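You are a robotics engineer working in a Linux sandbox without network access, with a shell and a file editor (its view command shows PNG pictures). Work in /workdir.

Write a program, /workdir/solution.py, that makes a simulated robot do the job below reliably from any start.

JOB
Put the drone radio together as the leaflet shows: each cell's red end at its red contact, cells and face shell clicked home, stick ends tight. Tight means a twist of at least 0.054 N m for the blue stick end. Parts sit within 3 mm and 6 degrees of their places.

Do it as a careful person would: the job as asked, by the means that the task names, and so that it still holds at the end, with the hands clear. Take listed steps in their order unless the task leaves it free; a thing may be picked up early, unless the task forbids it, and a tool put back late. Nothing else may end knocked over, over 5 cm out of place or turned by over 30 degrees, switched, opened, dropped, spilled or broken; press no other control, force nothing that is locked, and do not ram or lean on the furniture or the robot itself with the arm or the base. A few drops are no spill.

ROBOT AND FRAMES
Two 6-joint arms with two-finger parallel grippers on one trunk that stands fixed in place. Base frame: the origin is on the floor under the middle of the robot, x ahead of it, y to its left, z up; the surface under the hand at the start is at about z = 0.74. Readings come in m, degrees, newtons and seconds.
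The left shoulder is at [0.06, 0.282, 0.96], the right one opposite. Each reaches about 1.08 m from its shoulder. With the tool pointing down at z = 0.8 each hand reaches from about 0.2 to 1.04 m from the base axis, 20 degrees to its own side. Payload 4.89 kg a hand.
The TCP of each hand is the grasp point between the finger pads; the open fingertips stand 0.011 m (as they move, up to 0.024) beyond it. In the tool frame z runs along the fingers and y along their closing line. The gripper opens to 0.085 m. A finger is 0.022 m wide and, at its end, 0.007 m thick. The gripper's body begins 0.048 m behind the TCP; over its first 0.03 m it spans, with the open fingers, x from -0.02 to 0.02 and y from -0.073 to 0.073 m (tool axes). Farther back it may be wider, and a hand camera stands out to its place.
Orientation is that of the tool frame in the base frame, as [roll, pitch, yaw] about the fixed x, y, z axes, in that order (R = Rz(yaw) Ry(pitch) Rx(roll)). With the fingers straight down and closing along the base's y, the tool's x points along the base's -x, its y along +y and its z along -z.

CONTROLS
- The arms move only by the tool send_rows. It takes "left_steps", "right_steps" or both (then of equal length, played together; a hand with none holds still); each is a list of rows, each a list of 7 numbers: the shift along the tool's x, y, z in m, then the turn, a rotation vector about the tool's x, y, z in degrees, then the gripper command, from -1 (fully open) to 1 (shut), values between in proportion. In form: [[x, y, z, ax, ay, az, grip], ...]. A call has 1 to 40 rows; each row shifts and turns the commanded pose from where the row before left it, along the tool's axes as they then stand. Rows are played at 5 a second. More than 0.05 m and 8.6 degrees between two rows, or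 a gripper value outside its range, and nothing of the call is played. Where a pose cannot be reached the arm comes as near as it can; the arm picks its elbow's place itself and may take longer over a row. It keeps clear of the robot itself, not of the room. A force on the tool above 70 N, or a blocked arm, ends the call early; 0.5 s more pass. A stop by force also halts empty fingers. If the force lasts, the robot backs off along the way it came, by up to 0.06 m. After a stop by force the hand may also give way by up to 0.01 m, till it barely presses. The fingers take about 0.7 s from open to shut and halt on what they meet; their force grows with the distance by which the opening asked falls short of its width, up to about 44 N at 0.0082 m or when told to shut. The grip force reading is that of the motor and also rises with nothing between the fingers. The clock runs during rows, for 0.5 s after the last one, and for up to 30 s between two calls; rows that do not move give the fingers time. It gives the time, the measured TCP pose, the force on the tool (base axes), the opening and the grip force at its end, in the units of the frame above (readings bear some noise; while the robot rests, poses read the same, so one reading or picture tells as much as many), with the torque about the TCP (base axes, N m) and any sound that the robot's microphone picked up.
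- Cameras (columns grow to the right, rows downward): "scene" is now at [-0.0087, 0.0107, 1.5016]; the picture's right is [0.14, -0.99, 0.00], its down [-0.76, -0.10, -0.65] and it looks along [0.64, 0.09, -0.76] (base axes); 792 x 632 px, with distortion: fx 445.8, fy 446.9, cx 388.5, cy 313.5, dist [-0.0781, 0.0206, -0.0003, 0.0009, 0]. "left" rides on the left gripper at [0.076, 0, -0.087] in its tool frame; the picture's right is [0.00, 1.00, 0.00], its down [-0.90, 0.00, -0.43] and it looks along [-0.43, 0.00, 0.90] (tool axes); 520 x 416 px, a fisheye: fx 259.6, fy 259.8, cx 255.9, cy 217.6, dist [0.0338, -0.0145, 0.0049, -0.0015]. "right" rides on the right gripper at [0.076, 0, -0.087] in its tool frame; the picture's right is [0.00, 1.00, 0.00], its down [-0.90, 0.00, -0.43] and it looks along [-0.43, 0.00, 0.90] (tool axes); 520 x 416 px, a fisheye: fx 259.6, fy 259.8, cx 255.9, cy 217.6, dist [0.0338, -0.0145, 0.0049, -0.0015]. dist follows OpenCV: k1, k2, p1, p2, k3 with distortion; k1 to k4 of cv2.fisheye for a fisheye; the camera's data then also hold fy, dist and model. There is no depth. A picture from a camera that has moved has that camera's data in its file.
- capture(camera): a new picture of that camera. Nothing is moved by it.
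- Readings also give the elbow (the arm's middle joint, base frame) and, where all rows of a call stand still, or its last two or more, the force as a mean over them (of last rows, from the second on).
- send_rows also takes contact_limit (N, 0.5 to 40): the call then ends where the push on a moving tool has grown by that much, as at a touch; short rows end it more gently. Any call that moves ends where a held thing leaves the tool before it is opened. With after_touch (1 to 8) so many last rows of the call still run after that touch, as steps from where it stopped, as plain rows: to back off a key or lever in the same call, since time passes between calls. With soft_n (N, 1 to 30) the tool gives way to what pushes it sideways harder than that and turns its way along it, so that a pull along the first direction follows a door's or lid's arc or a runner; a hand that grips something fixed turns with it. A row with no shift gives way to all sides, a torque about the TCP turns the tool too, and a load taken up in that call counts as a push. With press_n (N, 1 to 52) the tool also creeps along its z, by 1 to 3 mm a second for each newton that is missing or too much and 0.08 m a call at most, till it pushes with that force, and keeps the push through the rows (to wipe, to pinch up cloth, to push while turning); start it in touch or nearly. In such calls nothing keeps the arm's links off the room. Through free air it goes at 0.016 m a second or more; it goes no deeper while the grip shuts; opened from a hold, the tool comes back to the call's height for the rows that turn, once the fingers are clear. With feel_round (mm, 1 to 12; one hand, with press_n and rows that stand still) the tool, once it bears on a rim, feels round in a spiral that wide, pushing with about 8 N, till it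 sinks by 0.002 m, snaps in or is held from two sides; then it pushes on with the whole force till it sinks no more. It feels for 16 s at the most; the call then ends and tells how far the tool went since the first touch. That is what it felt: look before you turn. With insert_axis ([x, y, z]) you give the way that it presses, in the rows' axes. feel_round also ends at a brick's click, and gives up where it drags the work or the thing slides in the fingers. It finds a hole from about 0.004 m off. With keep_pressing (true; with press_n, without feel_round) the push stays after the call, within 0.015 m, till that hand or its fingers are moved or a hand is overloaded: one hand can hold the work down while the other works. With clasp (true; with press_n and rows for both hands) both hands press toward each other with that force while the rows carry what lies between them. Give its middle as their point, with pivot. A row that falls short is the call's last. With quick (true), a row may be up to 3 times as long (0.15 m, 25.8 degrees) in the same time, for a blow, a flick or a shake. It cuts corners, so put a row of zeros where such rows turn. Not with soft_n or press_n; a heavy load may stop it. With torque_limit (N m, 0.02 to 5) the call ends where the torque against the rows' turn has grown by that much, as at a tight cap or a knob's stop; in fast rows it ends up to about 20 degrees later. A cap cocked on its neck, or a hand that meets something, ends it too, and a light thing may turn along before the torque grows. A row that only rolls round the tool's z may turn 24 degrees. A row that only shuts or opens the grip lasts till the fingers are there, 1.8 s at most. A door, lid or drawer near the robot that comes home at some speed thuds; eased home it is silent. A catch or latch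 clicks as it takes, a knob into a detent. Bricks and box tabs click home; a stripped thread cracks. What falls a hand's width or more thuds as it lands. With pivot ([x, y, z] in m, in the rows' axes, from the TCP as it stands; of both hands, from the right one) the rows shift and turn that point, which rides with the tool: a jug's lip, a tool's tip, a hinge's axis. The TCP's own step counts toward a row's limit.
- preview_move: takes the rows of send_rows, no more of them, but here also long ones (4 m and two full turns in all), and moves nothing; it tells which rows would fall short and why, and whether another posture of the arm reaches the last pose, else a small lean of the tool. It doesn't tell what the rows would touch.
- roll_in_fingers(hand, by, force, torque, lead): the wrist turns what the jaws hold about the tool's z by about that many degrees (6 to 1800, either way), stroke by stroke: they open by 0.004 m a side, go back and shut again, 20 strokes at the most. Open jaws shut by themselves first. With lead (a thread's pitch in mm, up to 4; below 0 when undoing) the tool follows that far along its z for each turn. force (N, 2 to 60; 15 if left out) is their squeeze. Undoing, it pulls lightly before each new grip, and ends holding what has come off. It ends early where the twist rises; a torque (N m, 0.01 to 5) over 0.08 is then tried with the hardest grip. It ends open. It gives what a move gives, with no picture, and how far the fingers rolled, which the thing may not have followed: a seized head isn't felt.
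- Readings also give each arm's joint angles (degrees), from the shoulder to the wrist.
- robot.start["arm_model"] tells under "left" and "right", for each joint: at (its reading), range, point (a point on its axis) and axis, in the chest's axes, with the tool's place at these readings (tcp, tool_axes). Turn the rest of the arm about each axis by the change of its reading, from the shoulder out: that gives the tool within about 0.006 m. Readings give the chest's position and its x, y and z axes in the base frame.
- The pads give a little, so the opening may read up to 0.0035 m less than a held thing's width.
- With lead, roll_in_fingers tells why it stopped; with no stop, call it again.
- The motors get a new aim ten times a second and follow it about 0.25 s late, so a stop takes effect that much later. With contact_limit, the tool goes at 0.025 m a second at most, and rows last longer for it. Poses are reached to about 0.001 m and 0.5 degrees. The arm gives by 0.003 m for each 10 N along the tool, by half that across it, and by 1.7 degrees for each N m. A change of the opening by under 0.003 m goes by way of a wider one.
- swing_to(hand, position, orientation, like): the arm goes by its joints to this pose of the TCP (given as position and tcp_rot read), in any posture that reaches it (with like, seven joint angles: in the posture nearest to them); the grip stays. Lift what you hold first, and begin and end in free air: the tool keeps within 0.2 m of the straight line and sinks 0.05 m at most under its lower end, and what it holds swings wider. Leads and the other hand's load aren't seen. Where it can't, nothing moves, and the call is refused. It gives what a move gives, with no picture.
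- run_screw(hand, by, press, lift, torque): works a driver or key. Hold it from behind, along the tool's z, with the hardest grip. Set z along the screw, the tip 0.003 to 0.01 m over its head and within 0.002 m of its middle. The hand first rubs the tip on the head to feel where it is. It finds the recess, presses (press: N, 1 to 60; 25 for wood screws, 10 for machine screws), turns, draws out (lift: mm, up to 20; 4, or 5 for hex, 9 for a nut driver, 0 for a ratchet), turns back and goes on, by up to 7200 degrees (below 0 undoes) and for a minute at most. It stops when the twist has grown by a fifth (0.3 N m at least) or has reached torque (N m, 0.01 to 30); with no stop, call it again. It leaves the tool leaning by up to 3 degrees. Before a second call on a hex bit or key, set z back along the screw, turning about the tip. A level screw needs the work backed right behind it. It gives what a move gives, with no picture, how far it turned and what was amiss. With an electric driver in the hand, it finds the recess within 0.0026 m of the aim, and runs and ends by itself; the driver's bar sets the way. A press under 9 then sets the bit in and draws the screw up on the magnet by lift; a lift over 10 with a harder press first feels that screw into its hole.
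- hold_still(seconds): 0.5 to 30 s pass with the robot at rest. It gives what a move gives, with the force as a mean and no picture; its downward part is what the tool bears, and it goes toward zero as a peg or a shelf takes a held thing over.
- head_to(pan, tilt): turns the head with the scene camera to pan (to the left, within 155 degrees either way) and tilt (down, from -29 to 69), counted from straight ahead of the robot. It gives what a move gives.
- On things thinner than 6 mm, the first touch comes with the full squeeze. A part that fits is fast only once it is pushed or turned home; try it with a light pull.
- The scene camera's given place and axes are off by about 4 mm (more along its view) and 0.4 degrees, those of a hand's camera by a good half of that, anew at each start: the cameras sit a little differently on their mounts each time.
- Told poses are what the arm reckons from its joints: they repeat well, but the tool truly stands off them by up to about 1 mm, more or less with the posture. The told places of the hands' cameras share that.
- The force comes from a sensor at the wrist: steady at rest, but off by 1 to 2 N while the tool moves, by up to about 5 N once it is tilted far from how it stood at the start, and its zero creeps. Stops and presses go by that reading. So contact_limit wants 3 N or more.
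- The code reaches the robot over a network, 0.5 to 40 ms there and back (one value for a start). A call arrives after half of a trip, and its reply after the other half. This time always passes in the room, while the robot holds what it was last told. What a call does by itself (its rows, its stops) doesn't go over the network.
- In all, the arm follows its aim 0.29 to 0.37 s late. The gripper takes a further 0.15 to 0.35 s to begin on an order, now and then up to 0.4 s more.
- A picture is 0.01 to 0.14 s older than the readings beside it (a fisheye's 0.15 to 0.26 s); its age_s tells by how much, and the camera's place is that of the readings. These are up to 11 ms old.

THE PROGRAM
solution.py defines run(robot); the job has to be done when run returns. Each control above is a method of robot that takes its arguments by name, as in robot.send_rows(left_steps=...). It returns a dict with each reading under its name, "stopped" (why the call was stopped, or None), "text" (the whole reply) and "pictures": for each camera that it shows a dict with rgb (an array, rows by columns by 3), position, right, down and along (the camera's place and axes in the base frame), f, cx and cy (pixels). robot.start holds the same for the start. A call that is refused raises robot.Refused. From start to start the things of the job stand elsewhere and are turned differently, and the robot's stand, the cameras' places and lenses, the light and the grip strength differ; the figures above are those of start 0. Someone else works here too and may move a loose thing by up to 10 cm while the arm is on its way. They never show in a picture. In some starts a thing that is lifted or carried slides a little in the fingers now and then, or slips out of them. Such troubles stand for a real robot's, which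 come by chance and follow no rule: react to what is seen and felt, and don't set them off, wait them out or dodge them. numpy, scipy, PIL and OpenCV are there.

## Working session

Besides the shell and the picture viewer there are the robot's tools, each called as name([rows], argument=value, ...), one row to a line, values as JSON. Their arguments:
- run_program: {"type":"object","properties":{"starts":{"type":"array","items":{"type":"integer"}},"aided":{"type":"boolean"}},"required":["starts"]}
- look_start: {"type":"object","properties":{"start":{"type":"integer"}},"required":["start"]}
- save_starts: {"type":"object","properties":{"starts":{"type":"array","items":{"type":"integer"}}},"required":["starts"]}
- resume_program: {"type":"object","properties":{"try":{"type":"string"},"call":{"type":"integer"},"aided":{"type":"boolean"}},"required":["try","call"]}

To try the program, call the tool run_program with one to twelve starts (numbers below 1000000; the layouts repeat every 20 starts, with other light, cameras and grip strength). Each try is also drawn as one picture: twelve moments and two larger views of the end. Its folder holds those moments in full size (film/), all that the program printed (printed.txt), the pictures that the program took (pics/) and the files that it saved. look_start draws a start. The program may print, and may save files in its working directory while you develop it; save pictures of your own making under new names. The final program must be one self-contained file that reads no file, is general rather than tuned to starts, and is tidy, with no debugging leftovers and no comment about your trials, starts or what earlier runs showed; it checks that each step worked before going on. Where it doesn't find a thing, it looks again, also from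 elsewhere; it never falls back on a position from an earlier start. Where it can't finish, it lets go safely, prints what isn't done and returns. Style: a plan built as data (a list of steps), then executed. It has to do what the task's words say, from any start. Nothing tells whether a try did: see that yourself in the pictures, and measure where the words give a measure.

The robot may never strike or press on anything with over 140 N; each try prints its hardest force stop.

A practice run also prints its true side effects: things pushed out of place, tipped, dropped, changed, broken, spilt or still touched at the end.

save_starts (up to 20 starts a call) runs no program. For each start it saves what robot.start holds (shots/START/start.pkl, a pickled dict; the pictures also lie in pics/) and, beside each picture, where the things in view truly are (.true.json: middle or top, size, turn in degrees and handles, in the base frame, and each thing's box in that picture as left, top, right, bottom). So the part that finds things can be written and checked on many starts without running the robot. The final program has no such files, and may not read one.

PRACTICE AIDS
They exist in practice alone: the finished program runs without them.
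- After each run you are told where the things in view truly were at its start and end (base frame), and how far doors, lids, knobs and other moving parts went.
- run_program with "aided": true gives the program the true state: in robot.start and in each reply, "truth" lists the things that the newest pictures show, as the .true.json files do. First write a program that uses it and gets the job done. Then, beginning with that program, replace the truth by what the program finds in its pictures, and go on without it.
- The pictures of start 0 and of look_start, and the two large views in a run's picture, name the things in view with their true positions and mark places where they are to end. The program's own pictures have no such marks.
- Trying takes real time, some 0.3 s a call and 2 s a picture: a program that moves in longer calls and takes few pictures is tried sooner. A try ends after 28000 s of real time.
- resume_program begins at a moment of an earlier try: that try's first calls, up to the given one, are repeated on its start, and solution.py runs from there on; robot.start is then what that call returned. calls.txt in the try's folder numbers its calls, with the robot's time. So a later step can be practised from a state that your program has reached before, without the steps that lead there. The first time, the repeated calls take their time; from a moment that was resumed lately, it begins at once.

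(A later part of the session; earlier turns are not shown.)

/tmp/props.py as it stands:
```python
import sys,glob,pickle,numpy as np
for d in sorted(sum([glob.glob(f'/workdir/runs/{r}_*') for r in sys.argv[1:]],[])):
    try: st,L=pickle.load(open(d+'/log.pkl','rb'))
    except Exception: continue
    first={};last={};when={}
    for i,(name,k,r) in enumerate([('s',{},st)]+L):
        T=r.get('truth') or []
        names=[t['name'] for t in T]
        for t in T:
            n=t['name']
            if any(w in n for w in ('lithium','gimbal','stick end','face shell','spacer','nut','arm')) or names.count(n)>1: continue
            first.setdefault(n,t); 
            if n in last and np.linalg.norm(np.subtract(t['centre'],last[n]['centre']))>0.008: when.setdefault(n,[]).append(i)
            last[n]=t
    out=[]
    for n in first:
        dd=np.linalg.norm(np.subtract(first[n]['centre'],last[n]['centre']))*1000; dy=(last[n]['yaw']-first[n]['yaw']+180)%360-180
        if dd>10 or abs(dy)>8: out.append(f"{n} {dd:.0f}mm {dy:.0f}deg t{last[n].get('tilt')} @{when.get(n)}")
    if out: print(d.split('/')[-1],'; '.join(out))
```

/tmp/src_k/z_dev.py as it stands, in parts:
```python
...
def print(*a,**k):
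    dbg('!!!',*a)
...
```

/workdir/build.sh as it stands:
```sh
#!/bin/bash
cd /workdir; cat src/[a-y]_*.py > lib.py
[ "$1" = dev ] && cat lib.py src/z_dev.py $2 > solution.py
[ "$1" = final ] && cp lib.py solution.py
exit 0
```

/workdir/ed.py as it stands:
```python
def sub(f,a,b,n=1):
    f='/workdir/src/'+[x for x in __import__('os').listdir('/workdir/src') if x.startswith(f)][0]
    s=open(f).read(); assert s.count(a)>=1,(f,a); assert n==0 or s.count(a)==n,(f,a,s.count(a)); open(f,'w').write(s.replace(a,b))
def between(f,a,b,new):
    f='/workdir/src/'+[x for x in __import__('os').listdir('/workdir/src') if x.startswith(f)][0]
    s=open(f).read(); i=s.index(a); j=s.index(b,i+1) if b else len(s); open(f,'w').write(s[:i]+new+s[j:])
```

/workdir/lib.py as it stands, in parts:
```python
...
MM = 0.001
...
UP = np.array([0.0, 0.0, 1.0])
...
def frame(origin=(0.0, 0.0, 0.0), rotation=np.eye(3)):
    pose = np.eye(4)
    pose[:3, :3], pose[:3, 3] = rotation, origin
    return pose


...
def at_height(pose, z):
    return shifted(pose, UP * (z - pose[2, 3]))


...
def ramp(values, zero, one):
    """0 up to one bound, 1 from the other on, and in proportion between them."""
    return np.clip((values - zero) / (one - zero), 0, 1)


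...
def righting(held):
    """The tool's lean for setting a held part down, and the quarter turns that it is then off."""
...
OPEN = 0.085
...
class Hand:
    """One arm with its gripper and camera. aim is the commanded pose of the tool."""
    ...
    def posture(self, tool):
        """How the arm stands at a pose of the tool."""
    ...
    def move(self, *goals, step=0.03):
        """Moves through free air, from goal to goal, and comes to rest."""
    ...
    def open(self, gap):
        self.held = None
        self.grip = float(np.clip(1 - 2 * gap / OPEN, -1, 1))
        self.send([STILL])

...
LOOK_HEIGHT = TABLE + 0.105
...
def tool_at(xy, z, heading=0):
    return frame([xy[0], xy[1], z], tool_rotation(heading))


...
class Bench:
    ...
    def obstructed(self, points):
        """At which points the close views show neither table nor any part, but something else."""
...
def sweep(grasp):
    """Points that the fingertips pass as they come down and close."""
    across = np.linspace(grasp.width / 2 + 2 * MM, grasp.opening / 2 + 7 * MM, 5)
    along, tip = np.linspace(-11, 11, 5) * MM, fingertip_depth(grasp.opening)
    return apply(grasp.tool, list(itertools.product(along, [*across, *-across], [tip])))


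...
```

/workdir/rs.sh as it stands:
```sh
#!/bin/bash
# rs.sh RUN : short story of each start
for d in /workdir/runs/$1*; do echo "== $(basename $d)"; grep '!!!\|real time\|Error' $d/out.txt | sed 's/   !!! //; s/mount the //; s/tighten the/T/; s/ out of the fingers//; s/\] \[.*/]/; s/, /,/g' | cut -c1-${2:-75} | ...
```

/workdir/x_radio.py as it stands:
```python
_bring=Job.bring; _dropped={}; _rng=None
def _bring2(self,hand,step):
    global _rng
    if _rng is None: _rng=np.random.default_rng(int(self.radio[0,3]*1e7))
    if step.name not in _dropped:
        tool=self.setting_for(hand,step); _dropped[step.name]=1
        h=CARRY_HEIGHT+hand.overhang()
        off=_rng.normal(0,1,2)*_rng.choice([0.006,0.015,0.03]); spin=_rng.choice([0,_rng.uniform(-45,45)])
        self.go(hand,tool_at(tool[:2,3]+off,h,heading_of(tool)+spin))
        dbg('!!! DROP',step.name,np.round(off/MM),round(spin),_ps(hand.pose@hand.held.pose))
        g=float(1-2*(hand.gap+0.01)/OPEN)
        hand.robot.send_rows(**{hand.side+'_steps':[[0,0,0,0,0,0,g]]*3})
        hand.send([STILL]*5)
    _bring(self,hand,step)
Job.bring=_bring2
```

View /workdir/v/a.png

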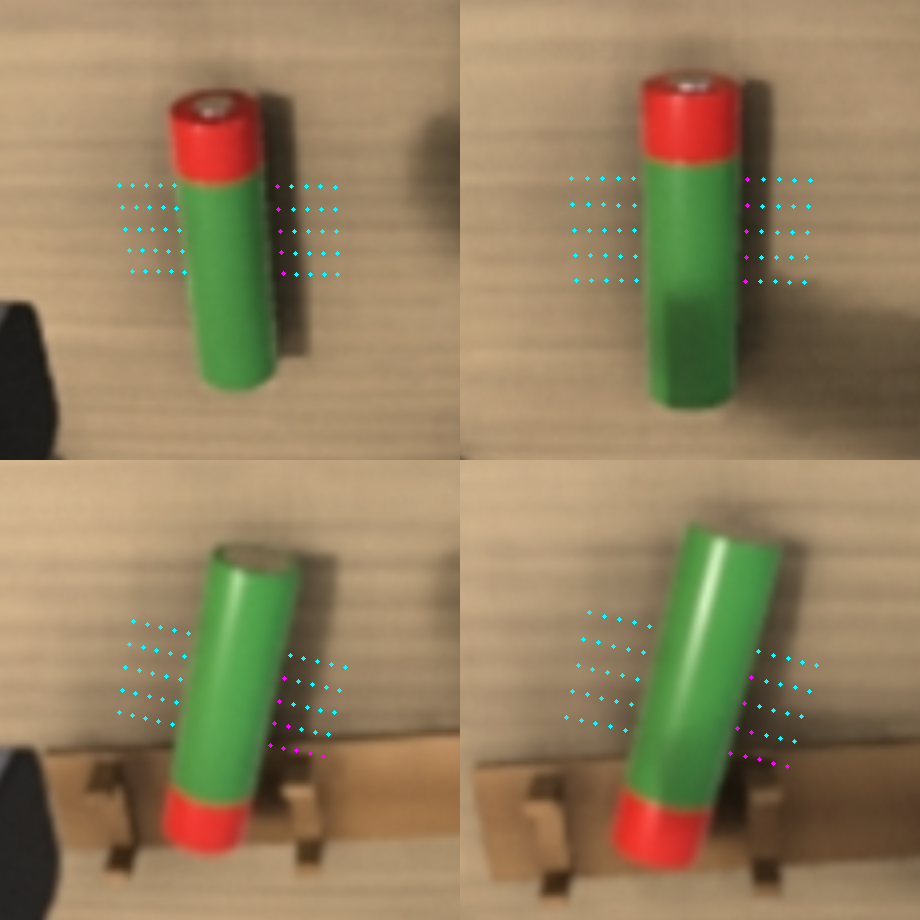

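```bash
cd /workdir; sed -n 1,135p src/c_vision.py
```

```text
# ---------------------------------------------------------------------------------------------
# Pictures
# ---------------------------------------------------------------------------------------------

WOOD = np.array([172, 147, 115], np.float32)
WORK_AREA = ((0.30, -0.36), (0.93, 0.52))


def camera_pose(picture):
    axes = np.column_stack([picture['right'], picture['down'], picture['along']])
    return frame(picture['position'], Rotation.from_matrix(axes).as_matrix())


@dataclass
class Camera:
    """What is learnt about a camera: the table's hue in it and how it truly sits on its mount."""
    hue: np.ndarray = None
    correction: np.ndarray = field(default_factory=lambda: np.zeros(6))


class View:
    """A picture, balanced on the wood of the table. Blinds are bodies that block the sight."""

    def __init__(self, picture, camera, blinds=()):
        self.camera, self.blinds = camera, list(blinds)
        self.told = camera_pose(picture)
        self.fisheye = picture['model'] == 'fisheye'
        self.focal = np.array([picture['f'], picture['fy']])
        self.centre = np.array([picture['cx'], picture['cy']])
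        self.dist = picture['dist']
        self.image = self._balanced(picture['rgb'].astype(np.float32))

    @property
    def pose(self):
        return nudged(self.told, self.camera.correction, self.told[:3, :3])

    def _balanced(self, rgb):
        smooth = cv2.blur(rgb, (3, 3)) + 1
        if self.camera.hue is None:
            (x0, y0), (x1, y1) = WORK_AREA
            grid = np.mgrid[x0:x1:0.01, y0:y1 - 0.2:0.01, TABLE:TABLE + 1].reshape(3, -1).T
            hues = -np.diff(np.log(self.sample(smooth, self.project(grid)) + 1e-3), axis=-1)
            hues = hues[(hues[:, 1] > 0.16) & (hues[:, 0] > 0) & (hues[:, 0] < 0.32)]
            near = np.linalg.norm(hues[:, None] - hues[::10], axis=-1) < 0.04
            self.camera.hue = np.median(hues[near[:, near.sum(0).argmax()]], axis=0)
        hues = -np.diff(np.log(smooth), axis=-1)
        wood = (np.linalg.norm(hues - self.camera.hue, axis=-1) < 0.07) & (smooth[..., 1] > 50)
        level = np.median(smooth[wood, 1]) if wood.mean() > 0.02 else WOOD[1]
        tint = np.exp([self.camera.hue[0], 0, -self.camera.hue[1]])
        return (rgb * WOOD / (level * tint)).astype(np.float32)

    def project(self, points, pose=None):
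        local = apply(inverse(self.pose if pose is None else pose), points)
        k = self.dist
        if self.fisheye:
            radius = np.hypot(local[..., 0], local[..., 1]) + 1e-12
            theta = np.arctan2(radius, local[..., 2])
            scale = theta * np.polyval([k[3], k[2], k[1], k[0], 1], theta ** 2) / radius
            return local[..., :2] * scale[..., None] * self.focal + self.centre
        x, y = np.moveaxis(local[..., :2] / np.maximum(local[..., 2:], 1e-3), -1, 0)
        square = x * x + y * y
        scale = np.polyval([k[4], k[1], k[0], 1], square)
        bent = [x * scale + 2 * k[2] * x * y + k[3] * (square + 2 * x * x),
                y * scale + 2 * k[3] * x * y + k[2] * (square + 2 * y * y)]
        return np.stack(bent, -1) * self.focal + self.centre

    @staticmethod
    def sample(image, pixels):
        """The image at an array of pixel positions."""
        flat = pixels.reshape(-1, 2).astype(np.float32)
        padded = np.resize(flat, (len(flat) // 256 + 1, 256, 2))
        values = cv2.remap(image, padded, None, cv2.INTER_LINEAR).reshape(-1, 3)
        return values[:len(flat)].reshape(pixels.shape[:-1] + (3,))

    def sees(self, points):
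        """Which of the points are in the picture and not behind a blind."""
        pose, pixels = self.pose, self.project(points)
        rays = unit(points - pose[:3, 3])
        inside = np.all((pixels > 3) & (pixels < np.array(self.image.shape[1::-1]) - 4), axis=-1)
        inside &= rays @ pose[:3, 2] > np.cos(np.radians(59))
        depth = cast(self.blinds, pose[:3, 3], rays[inside])[0]
        inside[inside] = depth > np.linalg.norm(points[inside] - pose[:3, 3], axis=-1)
        return inside

    def shows_table(self, points):
        """At which points the picture has the hue of the bare table."""
        colours = self.sample(cv2.blur(self.image, (3, 3)), self.project(points)) + 1
        off_hue = np.linalg.norm(np.diff(np.log(colours / WOOD), axis=-1), axis=-1)
        return (off_hue < 0.08) & (colours[..., 1] > 60)

    def shades(self, points):
        """For each shade, how surely the picture shows it at each point."""
        red, green, blue = np.moveaxis(self.sample(self.image, self.project(points)) + 5, -1, 0)
        light = (red + green + blue) / 3
        warmth, greenness = (red - blue) / light, (green - np.maximum(red, blue)) / green
        plain = ramp(np.abs(warmth), 0.3, 0.15) * ramp(greenness, 0.2, 0.1)
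        return {RED: ramp((red - np.maximum(green, blue)) / red, 0.3, 0.5) * ramp(red, 50, 80),
                GREEN: ramp(greenness, 0.08, 0.22),
                BLUE: ramp((blue - red) / blue, 0.25, 0.5) * ramp(green / red, 0.9, 1.2),
                BLACK: ramp(light, 95, 70) * np.maximum(plain, ramp(light, 55, 40)),
                GLOSS: ramp(light, 180, 150) * plain * 0.85,
                WHITE: ramp(light, 90, 125) * plain}


# ---------------------------------------------------------------------------------------------
# Finding parts
# ---------------------------------------------------------------------------------------------

def grid_about(centre, counts, step, z):
    """A level grid of points that reaches so many steps from a centre along x and along y."""
    x, y = np.meshgrid(*[c + np.arange(-n, n + 1) * step for c, n in zip(centre, counts)],
                       indexing='ij')
    return np.stack([x, y, np.full_like(x, z)], -1)


def centred(model, rotation, middle):
    """The pose of a model whose middle is at a point."""
    return frame(middle - rotation @ model.middle, rotation)


def resting(model, rotation, xy, floor=TABLE):
    """The pose of a model whose middle is over xy and whose lowest point is on the floor."""
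    return at_height(centred(model, rotation, [*xy[:2], 0]), floor - model.lowest(rotation))


def shades_of(bodies, eye, grid):
    """The shades in which the bodies cover a grid of points, seen from the eye."""
    return SHADE_OF[cast(bodies, eye, unit(grid.reshape(-1, 3) - eye))[1]].reshape(grid.shape[:2])


def likeness(kind, pose, eye, grid, maps):
    """For each shift of a pose, how much more of each shade is where it belongs than elsewhere."""
    shade = shades_of([Body(kind.model, pose)], eye, grid)
    region = cv2.dilate((shade != NONE).astype(np.uint8), np.ones((7, 7), np.uint8)) > 0
    scores = []
```

```bash
cd /workdir; grep -n '^#1[23][0-9] \|!!!' runs/043_start558/out.txt | sed -n 5,24p | cut -c1-230; python - <<'E'
from lib import *
class R: start={s+k:v for s in('left','right') for k,v in {'_position':[0,0,0],'_tcp_rot':[0,0,0],'_finger_gap':0,'_ft_torque':[0,0,0]}.items()}
h=Hand(R,'right')
for p,hd in (((0.7955,0.128,0.837),42),((0.7955,0.128,0.867),42),((0.773,0.117,0.776),0),((0.773,0.117,0.845),0),((0.773,0.117,0.885),0),((0.773,0.117,0.776+0.08),0)):
    print(p,np.round(h.posture(tool_at(p,p[2],hd)),3))
E
```

```text
197:#120 capture right look<look_from<calibrate
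199:#121 t261 move<travel<go [16] r p[741.2,70.8,854.8] r[179.8,0.2,-179.8] F[0.5,0.29,0.12] Tz-0.02 g85.3/0 
200:#122 capture right look<look_from<calibrate
203:#123 t266 move<travel<go [10] r p[795.1,-64.8,845.5] r[-179.8,-0.2,-179.8] F[0.59,0.13,-0.01] Tz-0.01 g85.3/0 
204:#124 capture right look<look_from<look_twice
206:#125 t268 move<travel<go [6] r p[831.0,-99.8,845.3] r[179.7,-0.3,179.8] F[0.38,0.43,0.18] Tz-0.02 g85.3/0 
207:#126 capture right look<look_from<look_twice
211:#127 t272 move<travel<go [5] r p[829.2,-99.3,836.8] r[180.0,0.2,-174.4] F[0.37,0.27,0.25] Tz-0.01 g85.3/0 
212:#128 capture right look<look_from<pick
215:#129 t273 open<pick<mount [1] r p[829.1,-99.3,836.8] r[180.0,0.2,-174.4] F[0.36,0.18,0.39] Tz-0.01 g54.1/0 
216:#130 t275 move<pick<mount [5] r p[828.2,-99.7,821.7] r[180.0,-0.3,-173.9] F[0.29,0.36,0.12] Tz0.0 g54.3/0 
217:#131 t278 feel<pick<mount [13,4] r p[828.3,-99.4,772.0] r[180.0,-0.3,-173.9] F[0.55,0.07,0.44] Tz-0.01 g54.1/0 
218:#132 t280 open<shut<pick [1] r p[828.3,-99.4,772.1] r[180.0,-0.2,-173.9] F[0.57,-0.04,0.47] Tz0.0 g40.0/40 
219:#133 t285 move<travel<go [20] r p[795.8,128.0,837.0] r[180.0,0.0,-139.3] F[0.23,-0.12,0.16] Tz0.0 g40.0/40 
220:   !!! DROP left gimbal [32. 10.] 42 [795.5, 127.8, 804.8] [40.6, -0.1, 0.1]
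221:#134 t287 _bring2<mount<carry_out [3] r p[795.8,128.0,837.0] r[180.0,0.0,-139.3] F[0.57,0.0,0.01] Tz-0.02 g49.7/0 
222:#135 t289 _bring2<mount<carry_out [5] r p[795.8,128.0,837.0] r[180.0,0.0,-139.3] F[0.63,0.17,0.2] Tz-0.02 g0.0/32 
223:   !!! mount the left gimbal: the gimbal slipped out of the fingers
224:#136 t291 open<let_go<free_hands [1] r p[795.8,128.0,837.0] r[180.0,0.0,-139.3] F[0.7,0.19,0.35] Tz-0.02 g8.1/0 
225:#137 t292 move<let_go<free_hands [6] r p[794.3,126.8,859.7] r[-179.9,0.2,-139.3] F[0.8,0.2,0.0] Tz-0.02 g8.1/0 right hand out of reach,approached as far as the arm can: row 2 (row 2: joint 3 at its end (1 is at the shoulder); 
(0.7955, 0.128, 0.837) [28.32  13.68   0.816  0.339]
(0.7955, 0.128, 0.867) [28.32  13.68   0.821  0.369]
(0.773, 0.117, 0.776) [28.384 28.384  0.785  0.278]
(0.773, 0.117, 0.845) [28.384 28.384  0.793  0.347]
(0.773, 0.117, 0.885) [28.384 28.384  0.8    0.387]
(0.773, 0.117, 0.856) [28.384 28.384  0.795  0.358]
```

```bash
cd /workdir; python - <<'E'
from ed import sub
sub('g_',"""        clear = hand.aim @ frame(-UP * 0.03)
        hand.move(clear, at_height(clear, max(clear[2, 3], LOOK_HEIGHT)))
        hand.open(OPEN)
""","""        if hand.aim[2, 3] < LOOK_HEIGHT:
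            clear = hand.aim @ frame(-UP * 0.03)
            hand.move(clear, at_height(clear, max(clear[2, 3], LOOK_HEIGHT)))
        hand.open(OPEN)
""")
sub('g_',"        self.blocked = []   # pairs of places at which the fingertips have failed to take a part\n","        self.blocked = []   # where the fingertips have failed since they last took a part\n")
sub('g_',"        self.blocked.pop()\n","        self.blocked.clear()\n")
sub('g_',"""        return (30 * ramp(room, 2 * MM, -2 * MM) + 15 * ramp(np.array(gaps), 12 * MM, 2 * MM).sum()
                + 20 * min(self.attempt, 3) * np.sqrt(self.obstructed(sweep(grasp)).mean()))
""","""        wariness = 8 * (self.attempt > 0) + 20 * min(len(self.blocked), 3)
        return (30 * ramp(room, 2 * MM, -2 * MM) + 15 * ramp(np.array(gaps), 12 * MM, 2 * MM).sum()
                + wariness * np.sqrt(self.obstructed(sweep(grasp)).mean()))
""")
sub('g_',"""        One that will not yet be upright is laid crosswise, where the hand can get at both its ends.
        \"\"\"
        kind, in_tool = hand.held
        lean, quarters = righting(hand.held)
        bearings = (-120, -90, -60, 60, 90) if abs(lean) > 20 else (-90, -45, 0, 45, 90)
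""","""        One that is to lie is laid crosswise, so that the hand can take it either way round.
        \"\"\"
        kind, in_tool = hand.held
        lean = righting(hand.held)[0]
""")
sub('g_',"        for heading in (-90, 90) if quarters else bearings:\n","        for heading in (-120, -90, -60, 60, 90) if abs(lean) > 20 else (-90, -45, 0, 45, 90):\n")
sub('g_',"""            merit -= 0.03 * np.linalg.norm(places - hand.aim[:3, 3], axis=1)
""","""            merit -= 0.03 * np.linalg.norm(places - hand.aim[:3, 3], axis=1)
            merit -= 0.05 * abs(rotation[0] @ in_tool[:3, 2])
""")
E
./build.sh dev x_radio.py; python -c "import solution"; awk 'length>100' lib.py | wc -l
```

```text
0
```

run_program(starts=[543,551,558,560,561,562,563,564,565,566,567,568], aided=true)

```text
start 543: the program ran to its end; ended at 1179 s after 469 calls; force stops 0; side effects: none; picture: runs/044_start543/film.png
truly, at the start (base frame, m): radio back shell middle [0.701, 0.036, 0.751], turned -65.0 degrees; stick gimbal middle [0.557, -0.155, 0.762], turned -48.0 degrees; stick gimbal middle [0.863, -0.214, 0.762], turned 35.0 degrees; lithium cell middle [0.53, 0.243, 0.749], turned 16.0 degrees; lithium cell middle [0.509, -0.026, 0.751], turned -14.0 degrees; radio face shell middle [0.717, 0.283, 0.757], turned -73.0 degrees; blue stick end middle [0.669, -0.137, 0.749], turned 3.0 degrees; blue stick end middle [0.735, -0.121, 0.749], turned -105.0 degrees; cell rest middle [0.536, 0.019, 0.749], turned -86.0 degrees; green plug middle [0.51, -0.33, 0.746], turned 180.0 degrees; radio leaflet middle [0.937, 0.06, 0.873], turned -88.0 degrees; red plug middle [0.62, -0.322, 0.746], turned 180.0 degrees; blue plug middle [0.565, -0.367,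 0.746], turned 180.0 degrees; peg block middle [0.67, -0.185, 0.747], turned -90.0 degrees; purple spacer middle [0.638, 0.461, 0.763], turned -90.0 degrees; purple spacer middle [0.688, 0.461, 0.763], turned -90.0 degrees
truly, at the end (base frame, m): radio back shell middle [0.7, 0.034, 0.751], turned -66.0 degrees; stick gimbal middle [0.692, 0.082, 0.766], turned -67.0 degrees; stick gimbal middle [0.73, -0.006, 0.766], turned 23.0 degrees; radio face shell middle [0.691, 0.029, 0.771], turned -66.0 degrees; blue stick end middle [0.73, -0.006, 0.79], turned 2.0 degrees; blue stick end middle [0.692, 0.082, 0.79], turned 10.0 degrees; purple spacer middle [0.588, 0.461, 0.763], turned -90.0 degrees; brass thumb nut middle [0.588, 0.509, 0.753], turned -90.0 degrees; orange motor arm middle [0.583, 0.624, 0.757], turned -90.0 degrees; green plug middle [0.51, -0.33, 0.746], turned 180.0 degrees; blue plug middle [0.565, -0.367, 0.746], turned 180.0 degrees; purple spacer middle [0.638, 0.461, 0.763], turned -90.0 degrees; brass thumb nut middle [0.638, 0.509, 0.753], turned -90.0 degrees

start 551: the program ran to its end; ended at 1260 s after 441 calls; force stops 0; side effects: rc cell0 on the floor; picture: runs/044_start551/film.png
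truly, at the start (base frame, m): radio back shell middle [0.722, 0.121, 0.751], turned 8.0 degrees; stick gimbal middle [0.57, -0.138, 0.762], turned -85.0 degrees; stick gimbal middle [0.694, -0.16, 0.762], turned -153.0 degrees; lithium cell middle [0.536, 0.292, 0.749], turned -71.0 degrees; lithium cell middle [0.583, 0.181, 0.749], turned 86.0 degrees; radio face shell middle [0.71, 0.364, 0.757], turned 115.0 degrees; blue stick end middle [0.723, -0.007, 0.749], turned -154.0 degrees; blue stick end middle [0.792, -0.027, 0.749], turned -88.0 degrees; purple spacer middle [0.588, 0.561, 0.763], turned -90.0 degrees; purple spacer middle [0.638, 0.561, 0.763], turned -90.0 degrees; green plug middle [0.51, -0.23, 0.746], turned 180.0 degrees; purple spacer middle [0.688, 0.561, 0.763], turned -90.0 degrees; cell rest middle [0.535, 0.13, 0.749], turned -90.0 degrees; red plug middle [0.62, -0.222, 0.746], turned 180.0 degrees; blue plug middle [0.565, -0.267, 0.746], turned 180.0 degrees; peg block middle [0.67, -0.085, 0.747], turned -90.0 degrees
truly, at the end (base frame, m): radio back shell middle [0.722, 0.122, 0.751], turned 8.0 degrees; stick gimbal middle [0.57, -0.138, 0.762], turned -85.0 degrees; stick gimbal middle [0.694, -0.16, 0.762], turned -153.0 degrees; lithium cell middle [0.257, -0.126, 0.009], turned 75.0 degrees; lithium cell middle [0.768, 0.086, 0.757], turned 8.0 degrees; radio face shell middle [0.71, 0.364, 0.757], turned 115.0 degrees; blue stick end middle [0.723, -0.007, 0.749], turned -154.0 degrees; blue stick end middle [0.792, -0.027, 0.749], turned -88.0 degrees; purple spacer middle [0.588, 0.561, 0.763], turned -90.0 degrees; brass thumb nut middle [0.588, 0.609, 0.753], turned -90.0 degrees; purple spacer middle [0.638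, 0.561, 0.763], turned -90.0 degrees; orange motor arm middle [0.583, 0.724, 0.757], turned -90.0 degrees; brass thumb nut middle [0.638, 0.609, 0.753], turned -90.0 degrees

start 558: the program ran to its end; ended at 1438 s after 555 calls; force stops 0; side effects: none; picture: runs/044_start558/film.png
truly, at the start (base frame, m): radio back shell middle [0.751, 0.069, 0.751], turned -91.0 degrees; stick gimbal middle [0.597, -0.121, 0.762], turned -118.0 degrees; stick gimbal middle [0.828, -0.1, 0.762], turned 6.0 degrees; lithium cell middle [0.578, 0.207, 0.749], turned 163.0 degrees; lithium cell middle [0.616, -0.016, 0.749], turned 109.0 degrees; radio face shell middle [0.684, 0.281, 0.757], turned -8.0 degrees; blue stick end middle [0.665, -0.089, 0.749], turned -134.0 degrees; blue stick end middle [0.728, -0.184, 0.749], turned 19.0 degrees; green plug middle [0.56, -0.28, 0.746], turned 180.0 degrees; blue plug middle [0.615, -0.317, 0.746], turned 180.0 degrees; red plug middle [0.67, -0.272, 0.746], turned 180.0 degrees; peg block middle [0.72, -0.135, 0.747], turned -90.0 degrees; purple spacer middle [0.688, 0.511, 0.763], turned -90.0 degrees; purple spacer middle [0.738, 0.511, 0.763], turned -90.0 degrees; purple spacer middle [0.638, 0.511, 0.763], turned -90.0 degrees; purple spacer middle [0.788, 0.511, 0.763], turned -90.0 degrees
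truly, at the end (base frame, m): radio back shell middle [0.751, 0.068, 0.751], turned -94.0 degrees; stick gimbal middle [0.759, 0.019, 0.766], turned 175.0 degrees; stick gimbal middle [0.765, 0.114, 0.766], turned -5.0 degrees; radio face shell middle [0.74, 0.068, 0.771], turned -94.0 degrees; blue stick end middle [0.765, 0.114, 0.79], turned -144.0 degrees; blue stick end middle [0.759, 0.019, 0.79], turned 18.0 degrees; purple spacer middle [0.638, 0.511, 0.763], turned -90.0 degrees; brass thumb nut middle [0.638, 0.559, 0.753], turned -90.0 degrees

start 560: the program ran to its end; ended at 1251 s after 501 calls; force stops 0; side effects: none; picture: runs/044_start560/film.png
truly, at the start (base frame, m): radio back shell middle [0.662, 0.094, 0.751], turned -177.0 degrees; stick gimbal middle [0.682, -0.222, 0.762], turned 78.0 degrees; stick gimbal middle [0.704, -0.019, 0.762], turned -87.0 degrees; lithium cell middle [0.517, 0.072, 0.757], turned 82.0 degrees; lithium cell middle [0.596, -0.033, 0.749], turned -73.0 degrees; radio face shell middle [0.624, 0.272, 0.757], turned -5.0 degrees; blue stick end middle [0.664, -0.077, 0.749], turned -37.0 degrees; blue stick end middle [0.742, -0.082, 0.749], turned -132.0 degrees; purple spacer middle [0.588, 0.511, 0.763], turned -90.0 degrees; purple spacer middle [0.638, 0.511, 0.763], turned -90.0 degrees; purple spacer middle [0.688, 0.511, 0.763], turned -90.0 degrees; red plug middle [0.62, -0.272, 0.746], turned 180.0 degrees; green plug middle [0.51, -0.28, 0.746], turned 180.0 degrees; blue plug middle [0.565, -0.317, 0.746], turned 180.0 degrees; peg block middle [0.67, -0.135, 0.747], turned -90.0 degrees; purple spacer middle [0.738, 0.511, 0.763], turned -90.0 degrees
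truly, at the end (base frame, m): radio back shell middle [0.661, 0.093, 0.751], turned -177.0 degrees; stick gimbal middle [0.71, 0.084, 0.766], turned 92.0 degrees; stick gimbal middle [0.614, 0.079, 0.766], turned 92.0 degrees; radio face shell middle [0.661, 0.103, 0.771], turned -177.0 degrees; blue stick end middle [0.614, 0.079, 0.79], turned 2.0 degrees; blue stick end middle [0.71, 0.084, 0.79], turned -111.0 degrees; purple spacer middle [0.588, 0.511, 0.763], turned -90.0 degrees; brass thumb nut middle [0.588, 0.559, 0.753], turned -90.0 degrees; orange motor arm middle [0.583, 0.674, 0.757], turned -90.0 degrees; purple spacer middle [0.638, 0.511, 0.763], turned -90.0 degrees; brass thumb nut middle [0.638, 0.559, 0.753], turned -90.0 degrees; green plug middle [0.51, -0.28, 0.746], turned 180.0 degrees; blue plug middle [0.565, -0.317, 0.746], turned 180.0 degrees

start 561: the program ran to its end; ended at 1507 s after 587 calls; force stops 0; side effects: none; picture: runs/044_start561/film.png
truly, at the start (base frame, m): radio back shell middle [0.617, 0.103, 0.751], turned -93.0 degrees; stick gimbal middle [0.452, -0.012, 0.762], turned 36.0 degrees; stick gimbal middle [0.58, -0.025, 0.762], turned 177.0 degrees; lithium cell middle [0.419, 0.191, 0.749], turned 88.0 degrees; lithium cell middle [0.435, 0.073, 0.751], turned -170.0 degrees; radio face shell middle [0.59, 0.363, 0.757], turned 148.0 degrees; blue stick end middle [0.735, 0.158, 0.749], turned -25.0 degrees; blue stick end middle [0.689, -0.105, 0.749], turned 179.0 degrees; peg block middle [0.62, -0.085, 0.747], turned -90.0 degrees; red plug middle [0.57, -0.222, 0.746], turned 180.0 degrees; yellow plug middle [0.625, -0.28, 0.746], turned 180.0 degrees; blue plug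 middle [0.515, -0.267, 0.746], turned 180.0 degrees; green plug middle [0.46, -0.23, 0.746], turned 180.0 degrees; cell rest middle [0.473, 0.135, 0.749], turned -85.0 degrees; radio leaflet middle [0.891, 0.067, 0.873], turned -92.0 degrees; purple spacer middle [0.538, 0.561, 0.763], turned -90.0 degrees
truly, at the end (base frame, m): radio back shell middle [0.616, 0.102, 0.751], turned -93.0 degrees; stick gimbal middle [0.625, 0.054, 0.766], turned -94.0 degrees; stick gimbal middle [0.63, 0.149, 0.766], turned 86.0 degrees; radio face shell middle [0.605, 0.103, 0.771], turned -93.0 degrees; blue stick end middle [0.625, 0.054, 0.79], turned -95.0 degrees; blue stick end middle [0.63, 0.149, 0.79], turned 26.0 degrees; purple spacer middle [0.538, 0.561, 0.763], turned -90.0 degrees; brass thumb nut middle [0.538, 0.609, 0.753], turned -90.0 degrees; purple spacer middle [0.588, 0.561, 0.763], turned -90.0 degrees; brass thumb nut middle [0.588, 0.609, 0.753], turned -90.0 degrees; orange motor arm middle [0.533, 0.724, 0.757], turned -90.0 degrees; purple spacer middle [0.638, 0.561, 0.763], turned -90.0 degrees; brass thumb nut middle [0.638, 0.609, 0.753], turned -90.0 degrees; peg board middle [0.638, 0.585, 0.747], turned -90.0 degrees

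start 562: the program ran to its end; ended at 1242 s after 480 calls; force stops 0; side effects: none; picture: runs/044_start562/film.png
truly, at the start (base frame, m): radio back shell middle [0.668, 0.097, 0.751], turned -104.0 degrees; stick gimbal middle [0.517, -0.169, 0.762], turned 140.0 degrees; stick gimbal middle [0.54, -0.022, 0.762], turned 74.0 degrees; lithium cell middle [0.495, 0.238, 0.751], turned 177.0 degrees; lithium cell middle [0.478, -0.013, 0.749], turned 87.0 degrees; radio face shell middle [0.631, 0.301, 0.757], turned -2.0 degrees; blue stick end middle [0.607, -0.213, 0.749], turned 62.0 degrees; blue stick end middle [0.782, -0.136, 0.749], turned 36.0 degrees; red plug middle [0.57, -0.222, 0.746], turned 180.0 degrees; yellow plug middle [0.625, -0.28, 0.746], turned 180.0 degrees; blue plug middle [0.515, -0.267, 0.746], turned 180.0 degrees; cell rest middle [0.475, 0.178, 0.749], turned -71.0 degrees; peg block middle [0.62, -0.085, 0.747], turned -90.0 degrees; green plug middle [0.46, -0.23, 0.746], turned 180.0 degrees; radio leaflet middle [0.893, 0.152, 0.873], turned -96.0 degrees; purple spacer middle [0.638, 0.561, 0.763], turned -90.0 degrees
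truly, at the end (base frame, m): radio back shell middle [0.668, 0.097, 0.751], turned -105.0 degrees; stick gimbal middle [0.667, 0.048, 0.766], turned 164.0 degrees; stick gimbal middle [0.692, 0.14, 0.766], turned -16.0 degrees; radio face shell middle [0.658, 0.1, 0.771], turned -105.0 degrees; blue stick end middle [0.692, 0.14, 0.79], turned 135.0 degrees; blue stick end middle [0.667, 0.048, 0.79], turned -108.0 degrees; purple spacer middle [0.538, 0.561, 0.763], turned -90.0 degrees; brass thumb nut middle [0.538, 0.609, 0.753], turned -90.0 degrees; purple spacer middle [0.588, 0.561, 0.763], turned -90.0 degrees; brass thumb nut middle [0.588, 0.609, 0.753], turned -90.0 degrees; orange motor arm middle [0.533, 0.724, 0.757], turned -90.0 degrees; purple spacer middle [0.638, 0.561, 0.763], turned -90.0 degrees; brass thumb nut middle [0.638, 0.609, 0.753], turned -90.0 degrees; peg board middle [0.638, 0.585, 0.747], turned -90.0 degrees

start 563: the program ran to its end; ended at 1153 s after 464 calls; force stops 0; side effects: none; picture: runs/044_start563/film.png
truly, at the start (base frame, m): radio back shell middle [0.701, 0.036, 0.751], turned -65.0 degrees; stick gimbal middle [0.557, -0.155, 0.762], turned -48.0 degrees; stick gimbal middle [0.863, -0.214, 0.762], turned 35.0 degrees; lithium cell middle [0.53, 0.243, 0.749], turned 16.0 degrees; lithium cell middle [0.509, -0.026, 0.751], turned -14.0 degrees; radio face shell middle [0.717, 0.283, 0.757], turned -73.0 degrees; blue stick end middle [0.669, -0.137, 0.749], turned 3.0 degrees; blue stick end middle [0.735, -0.121, 0.749], turned -105.0 degrees; purple spacer middle [0.638, 0.461, 0.763], turned -90.0 degrees; purple spacer middle [0.588, 0.461, 0.763], turned -90.0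 degrees; purple spacer middle [0.688, 0.461, 0.763], turned -90.0 degrees; purple spacer middle [0.738, 0.461, 0.763], turned -90.0 degrees; green plug middle [0.51, -0.33, 0.746], turned 180.0 degrees; red plug middle [0.62, -0.322, 0.746], turned 180.0 degrees; blue plug middle [0.565, -0.367, 0.746], turned 180.0 degrees; peg board middle [0.688, 0.485, 0.747], turned -90.0 degrees
truly, at the end (base frame, m): radio back shell middle [0.701, 0.037, 0.751], turned -66.0 degrees; stick gimbal middle [0.691, 0.086, 0.766], turned -67.0 degrees; stick gimbal middle [0.731, -0.002, 0.766], turned 23.0 degrees; radio face shell middle [0.691, 0.033, 0.771], turned -66.0 degrees; blue stick end middle [0.691, 0.086, 0.79], turned 11.0 degrees; blue stick end middle [0.731, -0.002, 0.79], turned -67.0 degrees; purple spacer middle [0.588, 0.461, 0.763], turned -90.0 degrees; brass thumb nut middle [0.588, 0.509, 0.753], turned -90.0 degrees; orange motor arm middle [0.583, 0.624, 0.757], turned -90.0 degrees; green plug middle [0.51, -0.33, 0.746], turned 180.0 degrees; blue plug middle [0.565, -0.367, 0.746], turned 180.0 degrees; purple spacer middle [0.638, 0.461, 0.763], turned -90.0 degrees; brass thumb nut middle [0.638, 0.509, 0.753], turned -90.0 degrees; silver motor arm middle [0.648, 0.624, 0.757], turned -90.0 degrees

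start 564: the program ran to its end; ended at 1128 s after 459 calls; force stops 0; side effects: none; picture: runs/044_start564/film.png
truly, at the start (base frame, m): radio back shell middle [0.723, 0.15, 0.751], turned -67.0 degrees; stick gimbal middle [0.588, 0.033, 0.762], turned -93.0 degrees; stick gimbal middle [0.726, -0.14, 0.762], turned 170.0 degrees; lithium cell middle [0.522, 0.398, 0.749], turned -94.0 degrees; lithium cell middle [0.512, 0.125, 0.751], turned -7.0 degrees; radio face shell middle [0.667, 0.379, 0.757], turned -118.0 degrees; blue stick end middle [0.537, -0.071, 0.749], turned -32.0 degrees; blue stick end middle [0.707, -0.01, 0.749], turned -124.0 degrees; green plug middle [0.51, -0.18, 0.746], turned 180.0 degrees; blue plug middle [0.565, -0.217, 0.746], turned 180.0 degrees; red plug middle [0.62, -0.172, 0.746], turned 180.0 degrees; yellow plug middle [0.675, -0.23, 0.746], turned 180.0 degrees; cell rest middle [0.563, 0.171, 0.749], turned -108.0 degrees; peg block middle [0.67, -0.035, 0.747], turned -90.0 degrees
truly, at the end (base frame, m): radio back shell middle [0.724, 0.151, 0.751], turned -67.0 degrees; stick gimbal middle [0.716, 0.2, 0.766], turned -68.0 degrees; stick gimbal middle [0.754, 0.111, 0.766], turned -158.0 degrees; radio face shell middle [0.715, 0.147, 0.771], turned -67.0 degrees; blue stick end middle [0.716, 0.2, 0.79], turned -173.0 degrees; blue stick end middle [0.754, 0.111, 0.79], turned -119.0 degrees; purple spacer middle [0.588, 0.611, 0.763], turned -90.0 degrees; brass thumb nut middle [0.588, 0.659, 0.753], turned -90.0 degrees; purple spacer middle [0.638, 0.611, 0.763], turned -90.0 degrees

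start 565: the program ran to its end; ended at 1169 s after 489 calls; force stops 0; side effects: none; picture: runs/044_start565/film.png
truly, at the start (base frame, m): radio back shell middle [0.624, 0.055, 0.751], turned -117.0 degrees; stick gimbal middle [0.694, -0.179, 0.762], turned -12.0 degrees; stick gimbal middle [0.476, -0.161, 0.762], turned 177.0 degrees; lithium cell middle [0.412, 0.26, 0.749], turned 176.0 degrees; lithium cell middle [0.466, -0.059, 0.749], turned -57.0 degrees; radio face shell middle [0.578, 0.359, 0.757], turned 101.0 degrees; blue stick end middle [0.589, -0.154, 0.759], turned 63.0 degrees; blue stick end middle [0.674, -0.125, 0.749], turned 30.0 degrees; red plug middle [0.52, -0.272, 0.746], turned 180.0 degrees; peg block middle [0.554, -0.148, 0.747], turned -83.0 degrees; blue plug middle [0.465, -0.317, 0.746], turned 180.0 degrees; green plug middle [0.41, -0.28, 0.746], turned 180.0 degrees; yellow plug middle [0.575, -0.33, 0.746], turned 180.0 degrees; cell rest middle [0.435, 0.08, 0.749], turned -90.0 degrees; radio leaflet middle [0.865, 0.072, 0.873], turned -85.0 degrees; purple spacer middle [0.588, 0.511, 0.763], turned -90.0 degrees
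truly, at the end (base frame, m): radio back shell middle [0.62, 0.057, 0.751], turned -118.0 degrees; stick gimbal middle [0.653, 0.094, 0.766], turned -29.0 degrees; stick gimbal middle [0.608, 0.009, 0.766], turned 151.0 degrees; radio face shell middle [0.611, 0.062, 0.771], turned -118.0 degrees; blue stick end middle [0.608, 0.009, 0.79], turned 96.0 degrees; blue stick end middle [0.653, 0.094, 0.79], turned -5.0 degrees; purple spacer middle [0.488, 0.511, 0.763], turned -90.0 degrees; brass thumb nut middle [0.488, 0.559, 0.753], turned -90.0 degrees; purple spacer middle [0.538, 0.511, 0.763], turned -90.0 degrees; brass thumb nut middle [0.538, 0.559, 0.753], turned -90.0 degrees; orange motor arm middle [0.483, 0.674, 0.757], turned -90.0 degrees; purple spacer middle [0.588, 0.511, 0.763], turned -90.0 degrees; brass thumb nut middle [0.588, 0.559, 0.753], turned -90.0 degrees; blue plug middle [0.465, -0.317, 0.746], turned 180.0 degrees; silver motor arm middle [0.548, 0.674, 0.757], turned -90.0 degrees; peg board middle [0.588, 0.535, 0.747], turned -90.0 degrees

start 566: the program ran to its end; ended at 1322 s after 544 calls; force stops 0; side effects: none; picture: runs/044_start566/film.png
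truly, at the start (base frame, m): radio back shell middle [0.729, 0.092, 0.751], turned 8.0 degrees; stick gimbal middle [0.547, -0.089, 0.762], turned -13.0 degrees; stick gimbal middle [0.759, -0.032, 0.762], turned -179.0 degrees; lithium cell middle [0.561, 0.2, 0.749], turned -48.0 degrees; lithium cell middle [0.548, -0.008, 0.757], turned -90.0 degrees; radio face shell middle [0.748, 0.368, 0.757], turned 76.0 degrees; blue stick end middle [0.647, -0.058, 0.749], turned -101.0 degrees; blue stick end middle [0.617, -0.136, 0.749], turned -79.0 degrees; green plug middle [0.56, -0.28, 0.746], turned 180.0 degrees; red plug middle [0.67, -0.272, 0.746], turned 180.0 degrees; blue plug middle [0.615, -0.317, 0.746], turned 180.0 degrees; peg block middle [0.72, -0.135, 0.747], turned -90.0 degrees; yellow plug middle [0.725, -0.33, 0.746], turned 180.0 degrees; cell rest middle [0.547, 0.044, 0.749], turned -90.0 degrees; purple spacer middle [0.638, 0.511, 0.763], turned -90.0 degrees; purple spacer middle [0.688, 0.511, 0.763], turned -90.0 degrees
truly, at the end (base frame, m): radio back shell middle [0.732, 0.087, 0.751], turned 7.0 degrees; stick gimbal middle [0.683, 0.092, 0.766], turned 96.0 degrees; stick gimbal middle [0.778, 0.105, 0.766], turned -173.0 degrees; radio face shell middle [0.734, 0.076, 0.771], turned 7.0 degrees; blue stick end middle [0.778, 0.105, 0.79], turned -65.0 degrees; blue stick end middle [0.683, 0.092, 0.79], turned -94.0 degrees; purple spacer middle [0.638, 0.511, 0.763], turned -90.0 degrees; brass thumb nut middle [0.638, 0.559, 0.753], turned -90.0 degrees

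start 567: the program ran to its end; ended at 1315 s after 522 calls; force stops 0; side effects: none; picture: runs/044_start567/film.png
truly, at the start (base frame, m): radio back shell middle [0.579, 0.168, 0.751], turned -94.0 degrees; stick gimbal middle [0.425, -0.01, 0.762], turned -31.0 degrees; stick gimbal middle [0.42, -0.157, 0.762], turned 13.0 degrees; lithium cell middle [0.423, 0.291, 0.749], turned -89.0 degrees; lithium cell middle [0.414, 0.066, 0.751], turned -177.0 degrees; radio face shell middle [0.599, 0.419, 0.757], turned 79.0 degrees; blue stick end middle [0.537, 0.051, 0.749], turned -145.0 degrees; blue stick end middle [0.538, -0.045, 0.749], turned 34.0 degrees; peg block middle [0.57, -0.085, 0.747], turned -90.0 degrees; red plug middle [0.52, -0.222, 0.746], turned 180.0 degrees; yellow plug middle [0.575, -0.28, 0.746], turned 180.0 degrees; blue plug middle [0.465, -0.267, 0.746], turned 180.0 degrees; green plug middle [0.41, -0.23, 0.746], turned 180.0 degrees; cell rest middle [0.455, 0.125, 0.749], turned -93.0 degrees; radio leaflet middle [0.83, 0.102, 0.873], turned -90.0 degrees; purple spacer middle [0.488, 0.561, 0.763], turned -90.0 degrees
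truly, at the end (base frame, m): radio back shell middle [0.58, 0.167, 0.751], turned -93.0 degrees; stick gimbal middle [0.594, 0.214, 0.766], turned 175.0 degrees; stick gimbal middle [0.588, 0.118, 0.766], turned 175.0 degrees; radio face shell middle [0.569, 0.167, 0.771], turned -93.0 degrees; blue stick end middle [0.594, 0.214, 0.79], turned 75.0 degrees; blue stick end middle [0.588, 0.118, 0.79], turned 33.0 degrees; purple spacer middle [0.488, 0.561, 0.763], turned -90.0 degrees; brass thumb nut middle [0.488, 0.609, 0.753], turned -90.0 degrees; purple spacer middle [0.538, 0.561, 0.763], turned -90.0 degrees; brass thumb nut middle [0.538, 0.609, 0.753], turned -90.0 degrees; purple spacer middle [0.588, 0.561, 0.763], turned -90.0 degrees; orange motor arm middle [0.483, 0.724, 0.757], turned -90.0 degrees; brass thumb nut middle [0.588, 0.609, 0.753], turned -90.0 degrees; peg board middle [0.588, 0.585, 0.747], turned -90.0 degrees; silver motor arm middle [0.548, 0.724, 0.757], turned -90.0 degrees; purple spacer middle [0.638, 0.561, 0.763], turned -90.0 degrees

start 568: the program ran to its end; ended at 1307 s after 527 calls; force stops 0; side effects: none; picture: runs/044_start568/film.png
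truly, at the start (base frame, m): radio back shell middle [0.612, 0.104, 0.751], turned -85.0 degrees; stick gimbal middle [0.612, -0.203, 0.762], turned -30.0 degrees; stick gimbal middle [0.506, -0.195, 0.762], turned -74.0 degrees; lithium cell middle [0.455, 0.085, 0.757], turned 72.0 degrees; lithium cell middle [0.46, -0.038, 0.749], turned 79.0 degrees; radio face shell middle [0.542, 0.372, 0.757], turned -122.0 degrees; blue stick end middle [0.641, -0.055, 0.749], turned -178.0 degrees; blue stick end middle [0.584, -0.088, 0.749], turned 169.0 degrees; yellow plug middle [0.575, -0.33, 0.746], turned 180.0 degrees; red plug middle [0.52, -0.272, 0.746], turned 180.0 degrees; radio leaflet middle [0.843, 0.081, 0.873], turned -102.0 degrees; blue plug middle [0.465, -0.317, 0.746], turned 180.0 degrees; green plug middle [0.41, -0.28, 0.746], turned 180.0 degrees; peg block middle [0.57, -0.135, 0.747], turned -90.0 degrees; purple spacer middle [0.638, 0.511, 0.763], turned -90.0 degrees; purple spacer middle [0.588, 0.511, 0.763], turned -90.0 degrees
truly, at the end (base frame, m): radio back shell middle [0.623, 0.102, 0.751], turned -83.0 degrees; stick gimbal middle [0.628, 0.151, 0.766], turned 6.0 degrees; stick gimbal middle [0.639, 0.056, 0.766], turned -84.0 degrees; radio face shell middle [0.612, 0.101, 0.771], turned -84.0 degrees; blue stick end middle [0.639, 0.056, 0.79], turned -138.0 degrees; blue stick end middle [0.628, 0.151, 0.79], turned 72.0 degrees; purple spacer middle [0.488, 0.511, 0.763], turned -90.0 degrees; brass thumb nut middle [0.488, 0.559, 0.753], turned -90.0 degrees; purple spacer middle [0.538, 0.511, 0.763], turned -90.0 degrees; brass thumb nut middle [0.538, 0.559, 0.753], turned -90.0 degrees; orange motor arm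 middle [0.483, 0.674, 0.757], turned -90.0 degrees; purple spacer middle [0.588, 0.511, 0.763], turned -90.0 degrees; brass thumb nut middle [0.588, 0.559, 0.753], turned -90.0 degrees; blue plug middle [0.465, -0.317, 0.746], turned 180.0 degrees; silver motor arm middle [0.548, 0.674, 0.757], turned -90.0 degrees; peg board middle [0.588, 0.535, 0.747], turned -90.0 degrees
```

```bash
cd /workdir; cp -r src /tmp/src_l; ./rs.sh 044 60 | sed 's/DROP [^|]*|[^|]*slipped|//g; s/real time[^|]*|//' ; python /tmp/props.py 044 2>&1 | cut -c1-200; grep -n 'open<shut<pick\|grasp \[\|!!!\|left the tool' runs/044_start551/out.txt | cut -c1-190 | sed -n 1,30p
```

```text
== 044_start543
left gimbal: the fingers met something|right stick end: the stick end has to be taken afresh|right stick end: the stick end slipped|right stick end: the stick end has to be taken afresh|left stick end: the stick end has to be taken afresh|The radio is together.|
== 044_start551
left cell: the cell is not where it was|18 left cell: no loose cell is in sight|Not done: left cell,mount the right gimbal,mount the left gi|
== 044_start558
right cell: the cell slipped|2 right gimbal: the gimbal has to be taken afresh|face shell: the face shell has to be taken afresh|right stick end: the stick end has to be taken afresh|left stick end: the stick end has to be taken afresh|left stick end: the stick end has to be taken afresh|left stick end: the stick end slipped|left stick end: the stick end has to be taken afresh|The radio is together.|
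== 044_start560
right cell: the cell has to be taken afresh|right gimbal: the gimbal has to be taken afresh|2 right stick end: the stick end has to be taken afresh|The radio is together.|
== 044_start561
right cell: the cell has to be taken afresh|right gimbal: the fingers missed the gimbal|right stick end: the stick end has to be taken afresh|3 right stick end: the stick end has to be taken afresh|left stick end: the stick end has slid out of true|2 left stick end: the stick end has to be taken afresh|The radio is together.|
== 044_start562
right cell: the cell slipped|face shell: the face shell is not where it was|right stick end: the stick end has to be taken afresh|left stick end: the stick end has to be taken afresh|The radio is together.|
== 044_start563
right cell: the fingers met something|right cell: the cell has to be taken afresh|face shell: the radio has been moved|The radio is together.|
== 044_start564
left cell: it is not home|2 right stick end: the stick end has to be taken afresh|left stick end: the stick end has to be taken afresh|The radio is together.|
== 044_start565
left cell: the fingers met something|left cell: the cell has to be taken afresh|right stick end: it is not home|right stick end: the stick end has to be taken afresh|The radio is together.|
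== 044_start566
left cell: it is not home|2 right gimbal: the gimbal has to be taken afresh|right stick end: the fingers met something|2 right stick end: the stick end has to be taken afresh|left stick end: the stick end has to be taken afresh|The radio is together.|
== 044_start567
left gimbal: the gimbal has to be taken afresh|right gimbal: the gimbal has to be taken afresh|right stick end: the stick end has to be taken afresh|left stick end: the fingers met something|2 left stick end: the stick end has to be taken afresh|The radio is together.|
== 044_start568
3 face shell: it is not home|left stick end: the stick end has to be taken afresh|The radio is together.|
044_start568 radio back shell 11mm 2deg t0 @None
50:   grasp [582.9, 180.3, 766.3] [93.7, 0.1, -178.8] h86 [18. 32.  4.]
58:#35 t94 open<shut<pick [1] l p[582.3,179.7,766.2] r[-179.9,1.6,-94.3] F[-0.12,0.17,0.03] Tz0.02 g18.0/21 
60:   !!! DROP right cell [-3.  2.] 0 [764.9, 87.4, 814.3] [0.991, 0.133, -0.003]
63:   !!! mount the right cell: the cell slipped out of the fingers
83:   grasp [764.8, 89.5, 780.1] [162.1, 8.2, -177.4] h18 [18. 32.  4.]
91:#55 t128 open<shut<pick [1] l p[764.9,89.7,780.2] r[179.9,8.7,-162.1] F[0.39,0.56,-0.26] Tz0.01 g18.0/21 
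123:   grasp [535.9, 293.2, 766.1] [-107.4, 0.7, 177.7] h-73 [18.  32.   3.1]
131:#78 t165 open<shut<pick [1] l p[535.3,292.9,766.4] r[-180.0,2.1,108.3] F[-0.18,0.02,-0.06] Tz0.01 g18.0/21 
133:   !!! DROP left cell [-55. -31.] -30 [633.7, 45.4, 813.6] [0.925, -0.379, 0.003]
136:   !!! mount the left cell: the cell slipped out of the fingers
183:   !!! mount the left cell: the cell is not where it was
222:   !!! mount the left cell: no loose cell is in sight
261:   !!! mount the left cell: no loose cell is in sight
294:   !!! mount the left cell: no loose cell is in sight
333:   !!! mount the left cell: no loose cell is in sight
372:   !!! mount the left cell: no loose cell is in sight
411:   !!! mount the left cell: no loose cell is in sight
444:   !!! mount the left cell: no loose cell is in sight
483:   !!! mount the left cell: no loose cell is in sight
522:   !!! mount the left cell: no loose cell is in sight
561:   !!! mount the left cell: no loose cell is in sight
594:   !!! mount the left cell: no loose cell is in sight
633:   !!! mount the left cell: no loose cell is in sight
672:   !!! mount the left cell: no loose cell is in sight
711:   !!! mount the left cell: no loose cell is in sight
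744:   !!! mount the left cell: no loose cell is in sight
783:   !!! mount the left cell: no loose cell is in sight
822:   !!! mount the left cell: no loose cell is in sight
861:   !!! mount the left cell: no loose cell is in sight
863:   !!! Not done: mount the left cell, mount the right gimbal, mount the left gimbal, mount the face shell, mount the right stick end, tighten the right stick end, mount the left stick en
```

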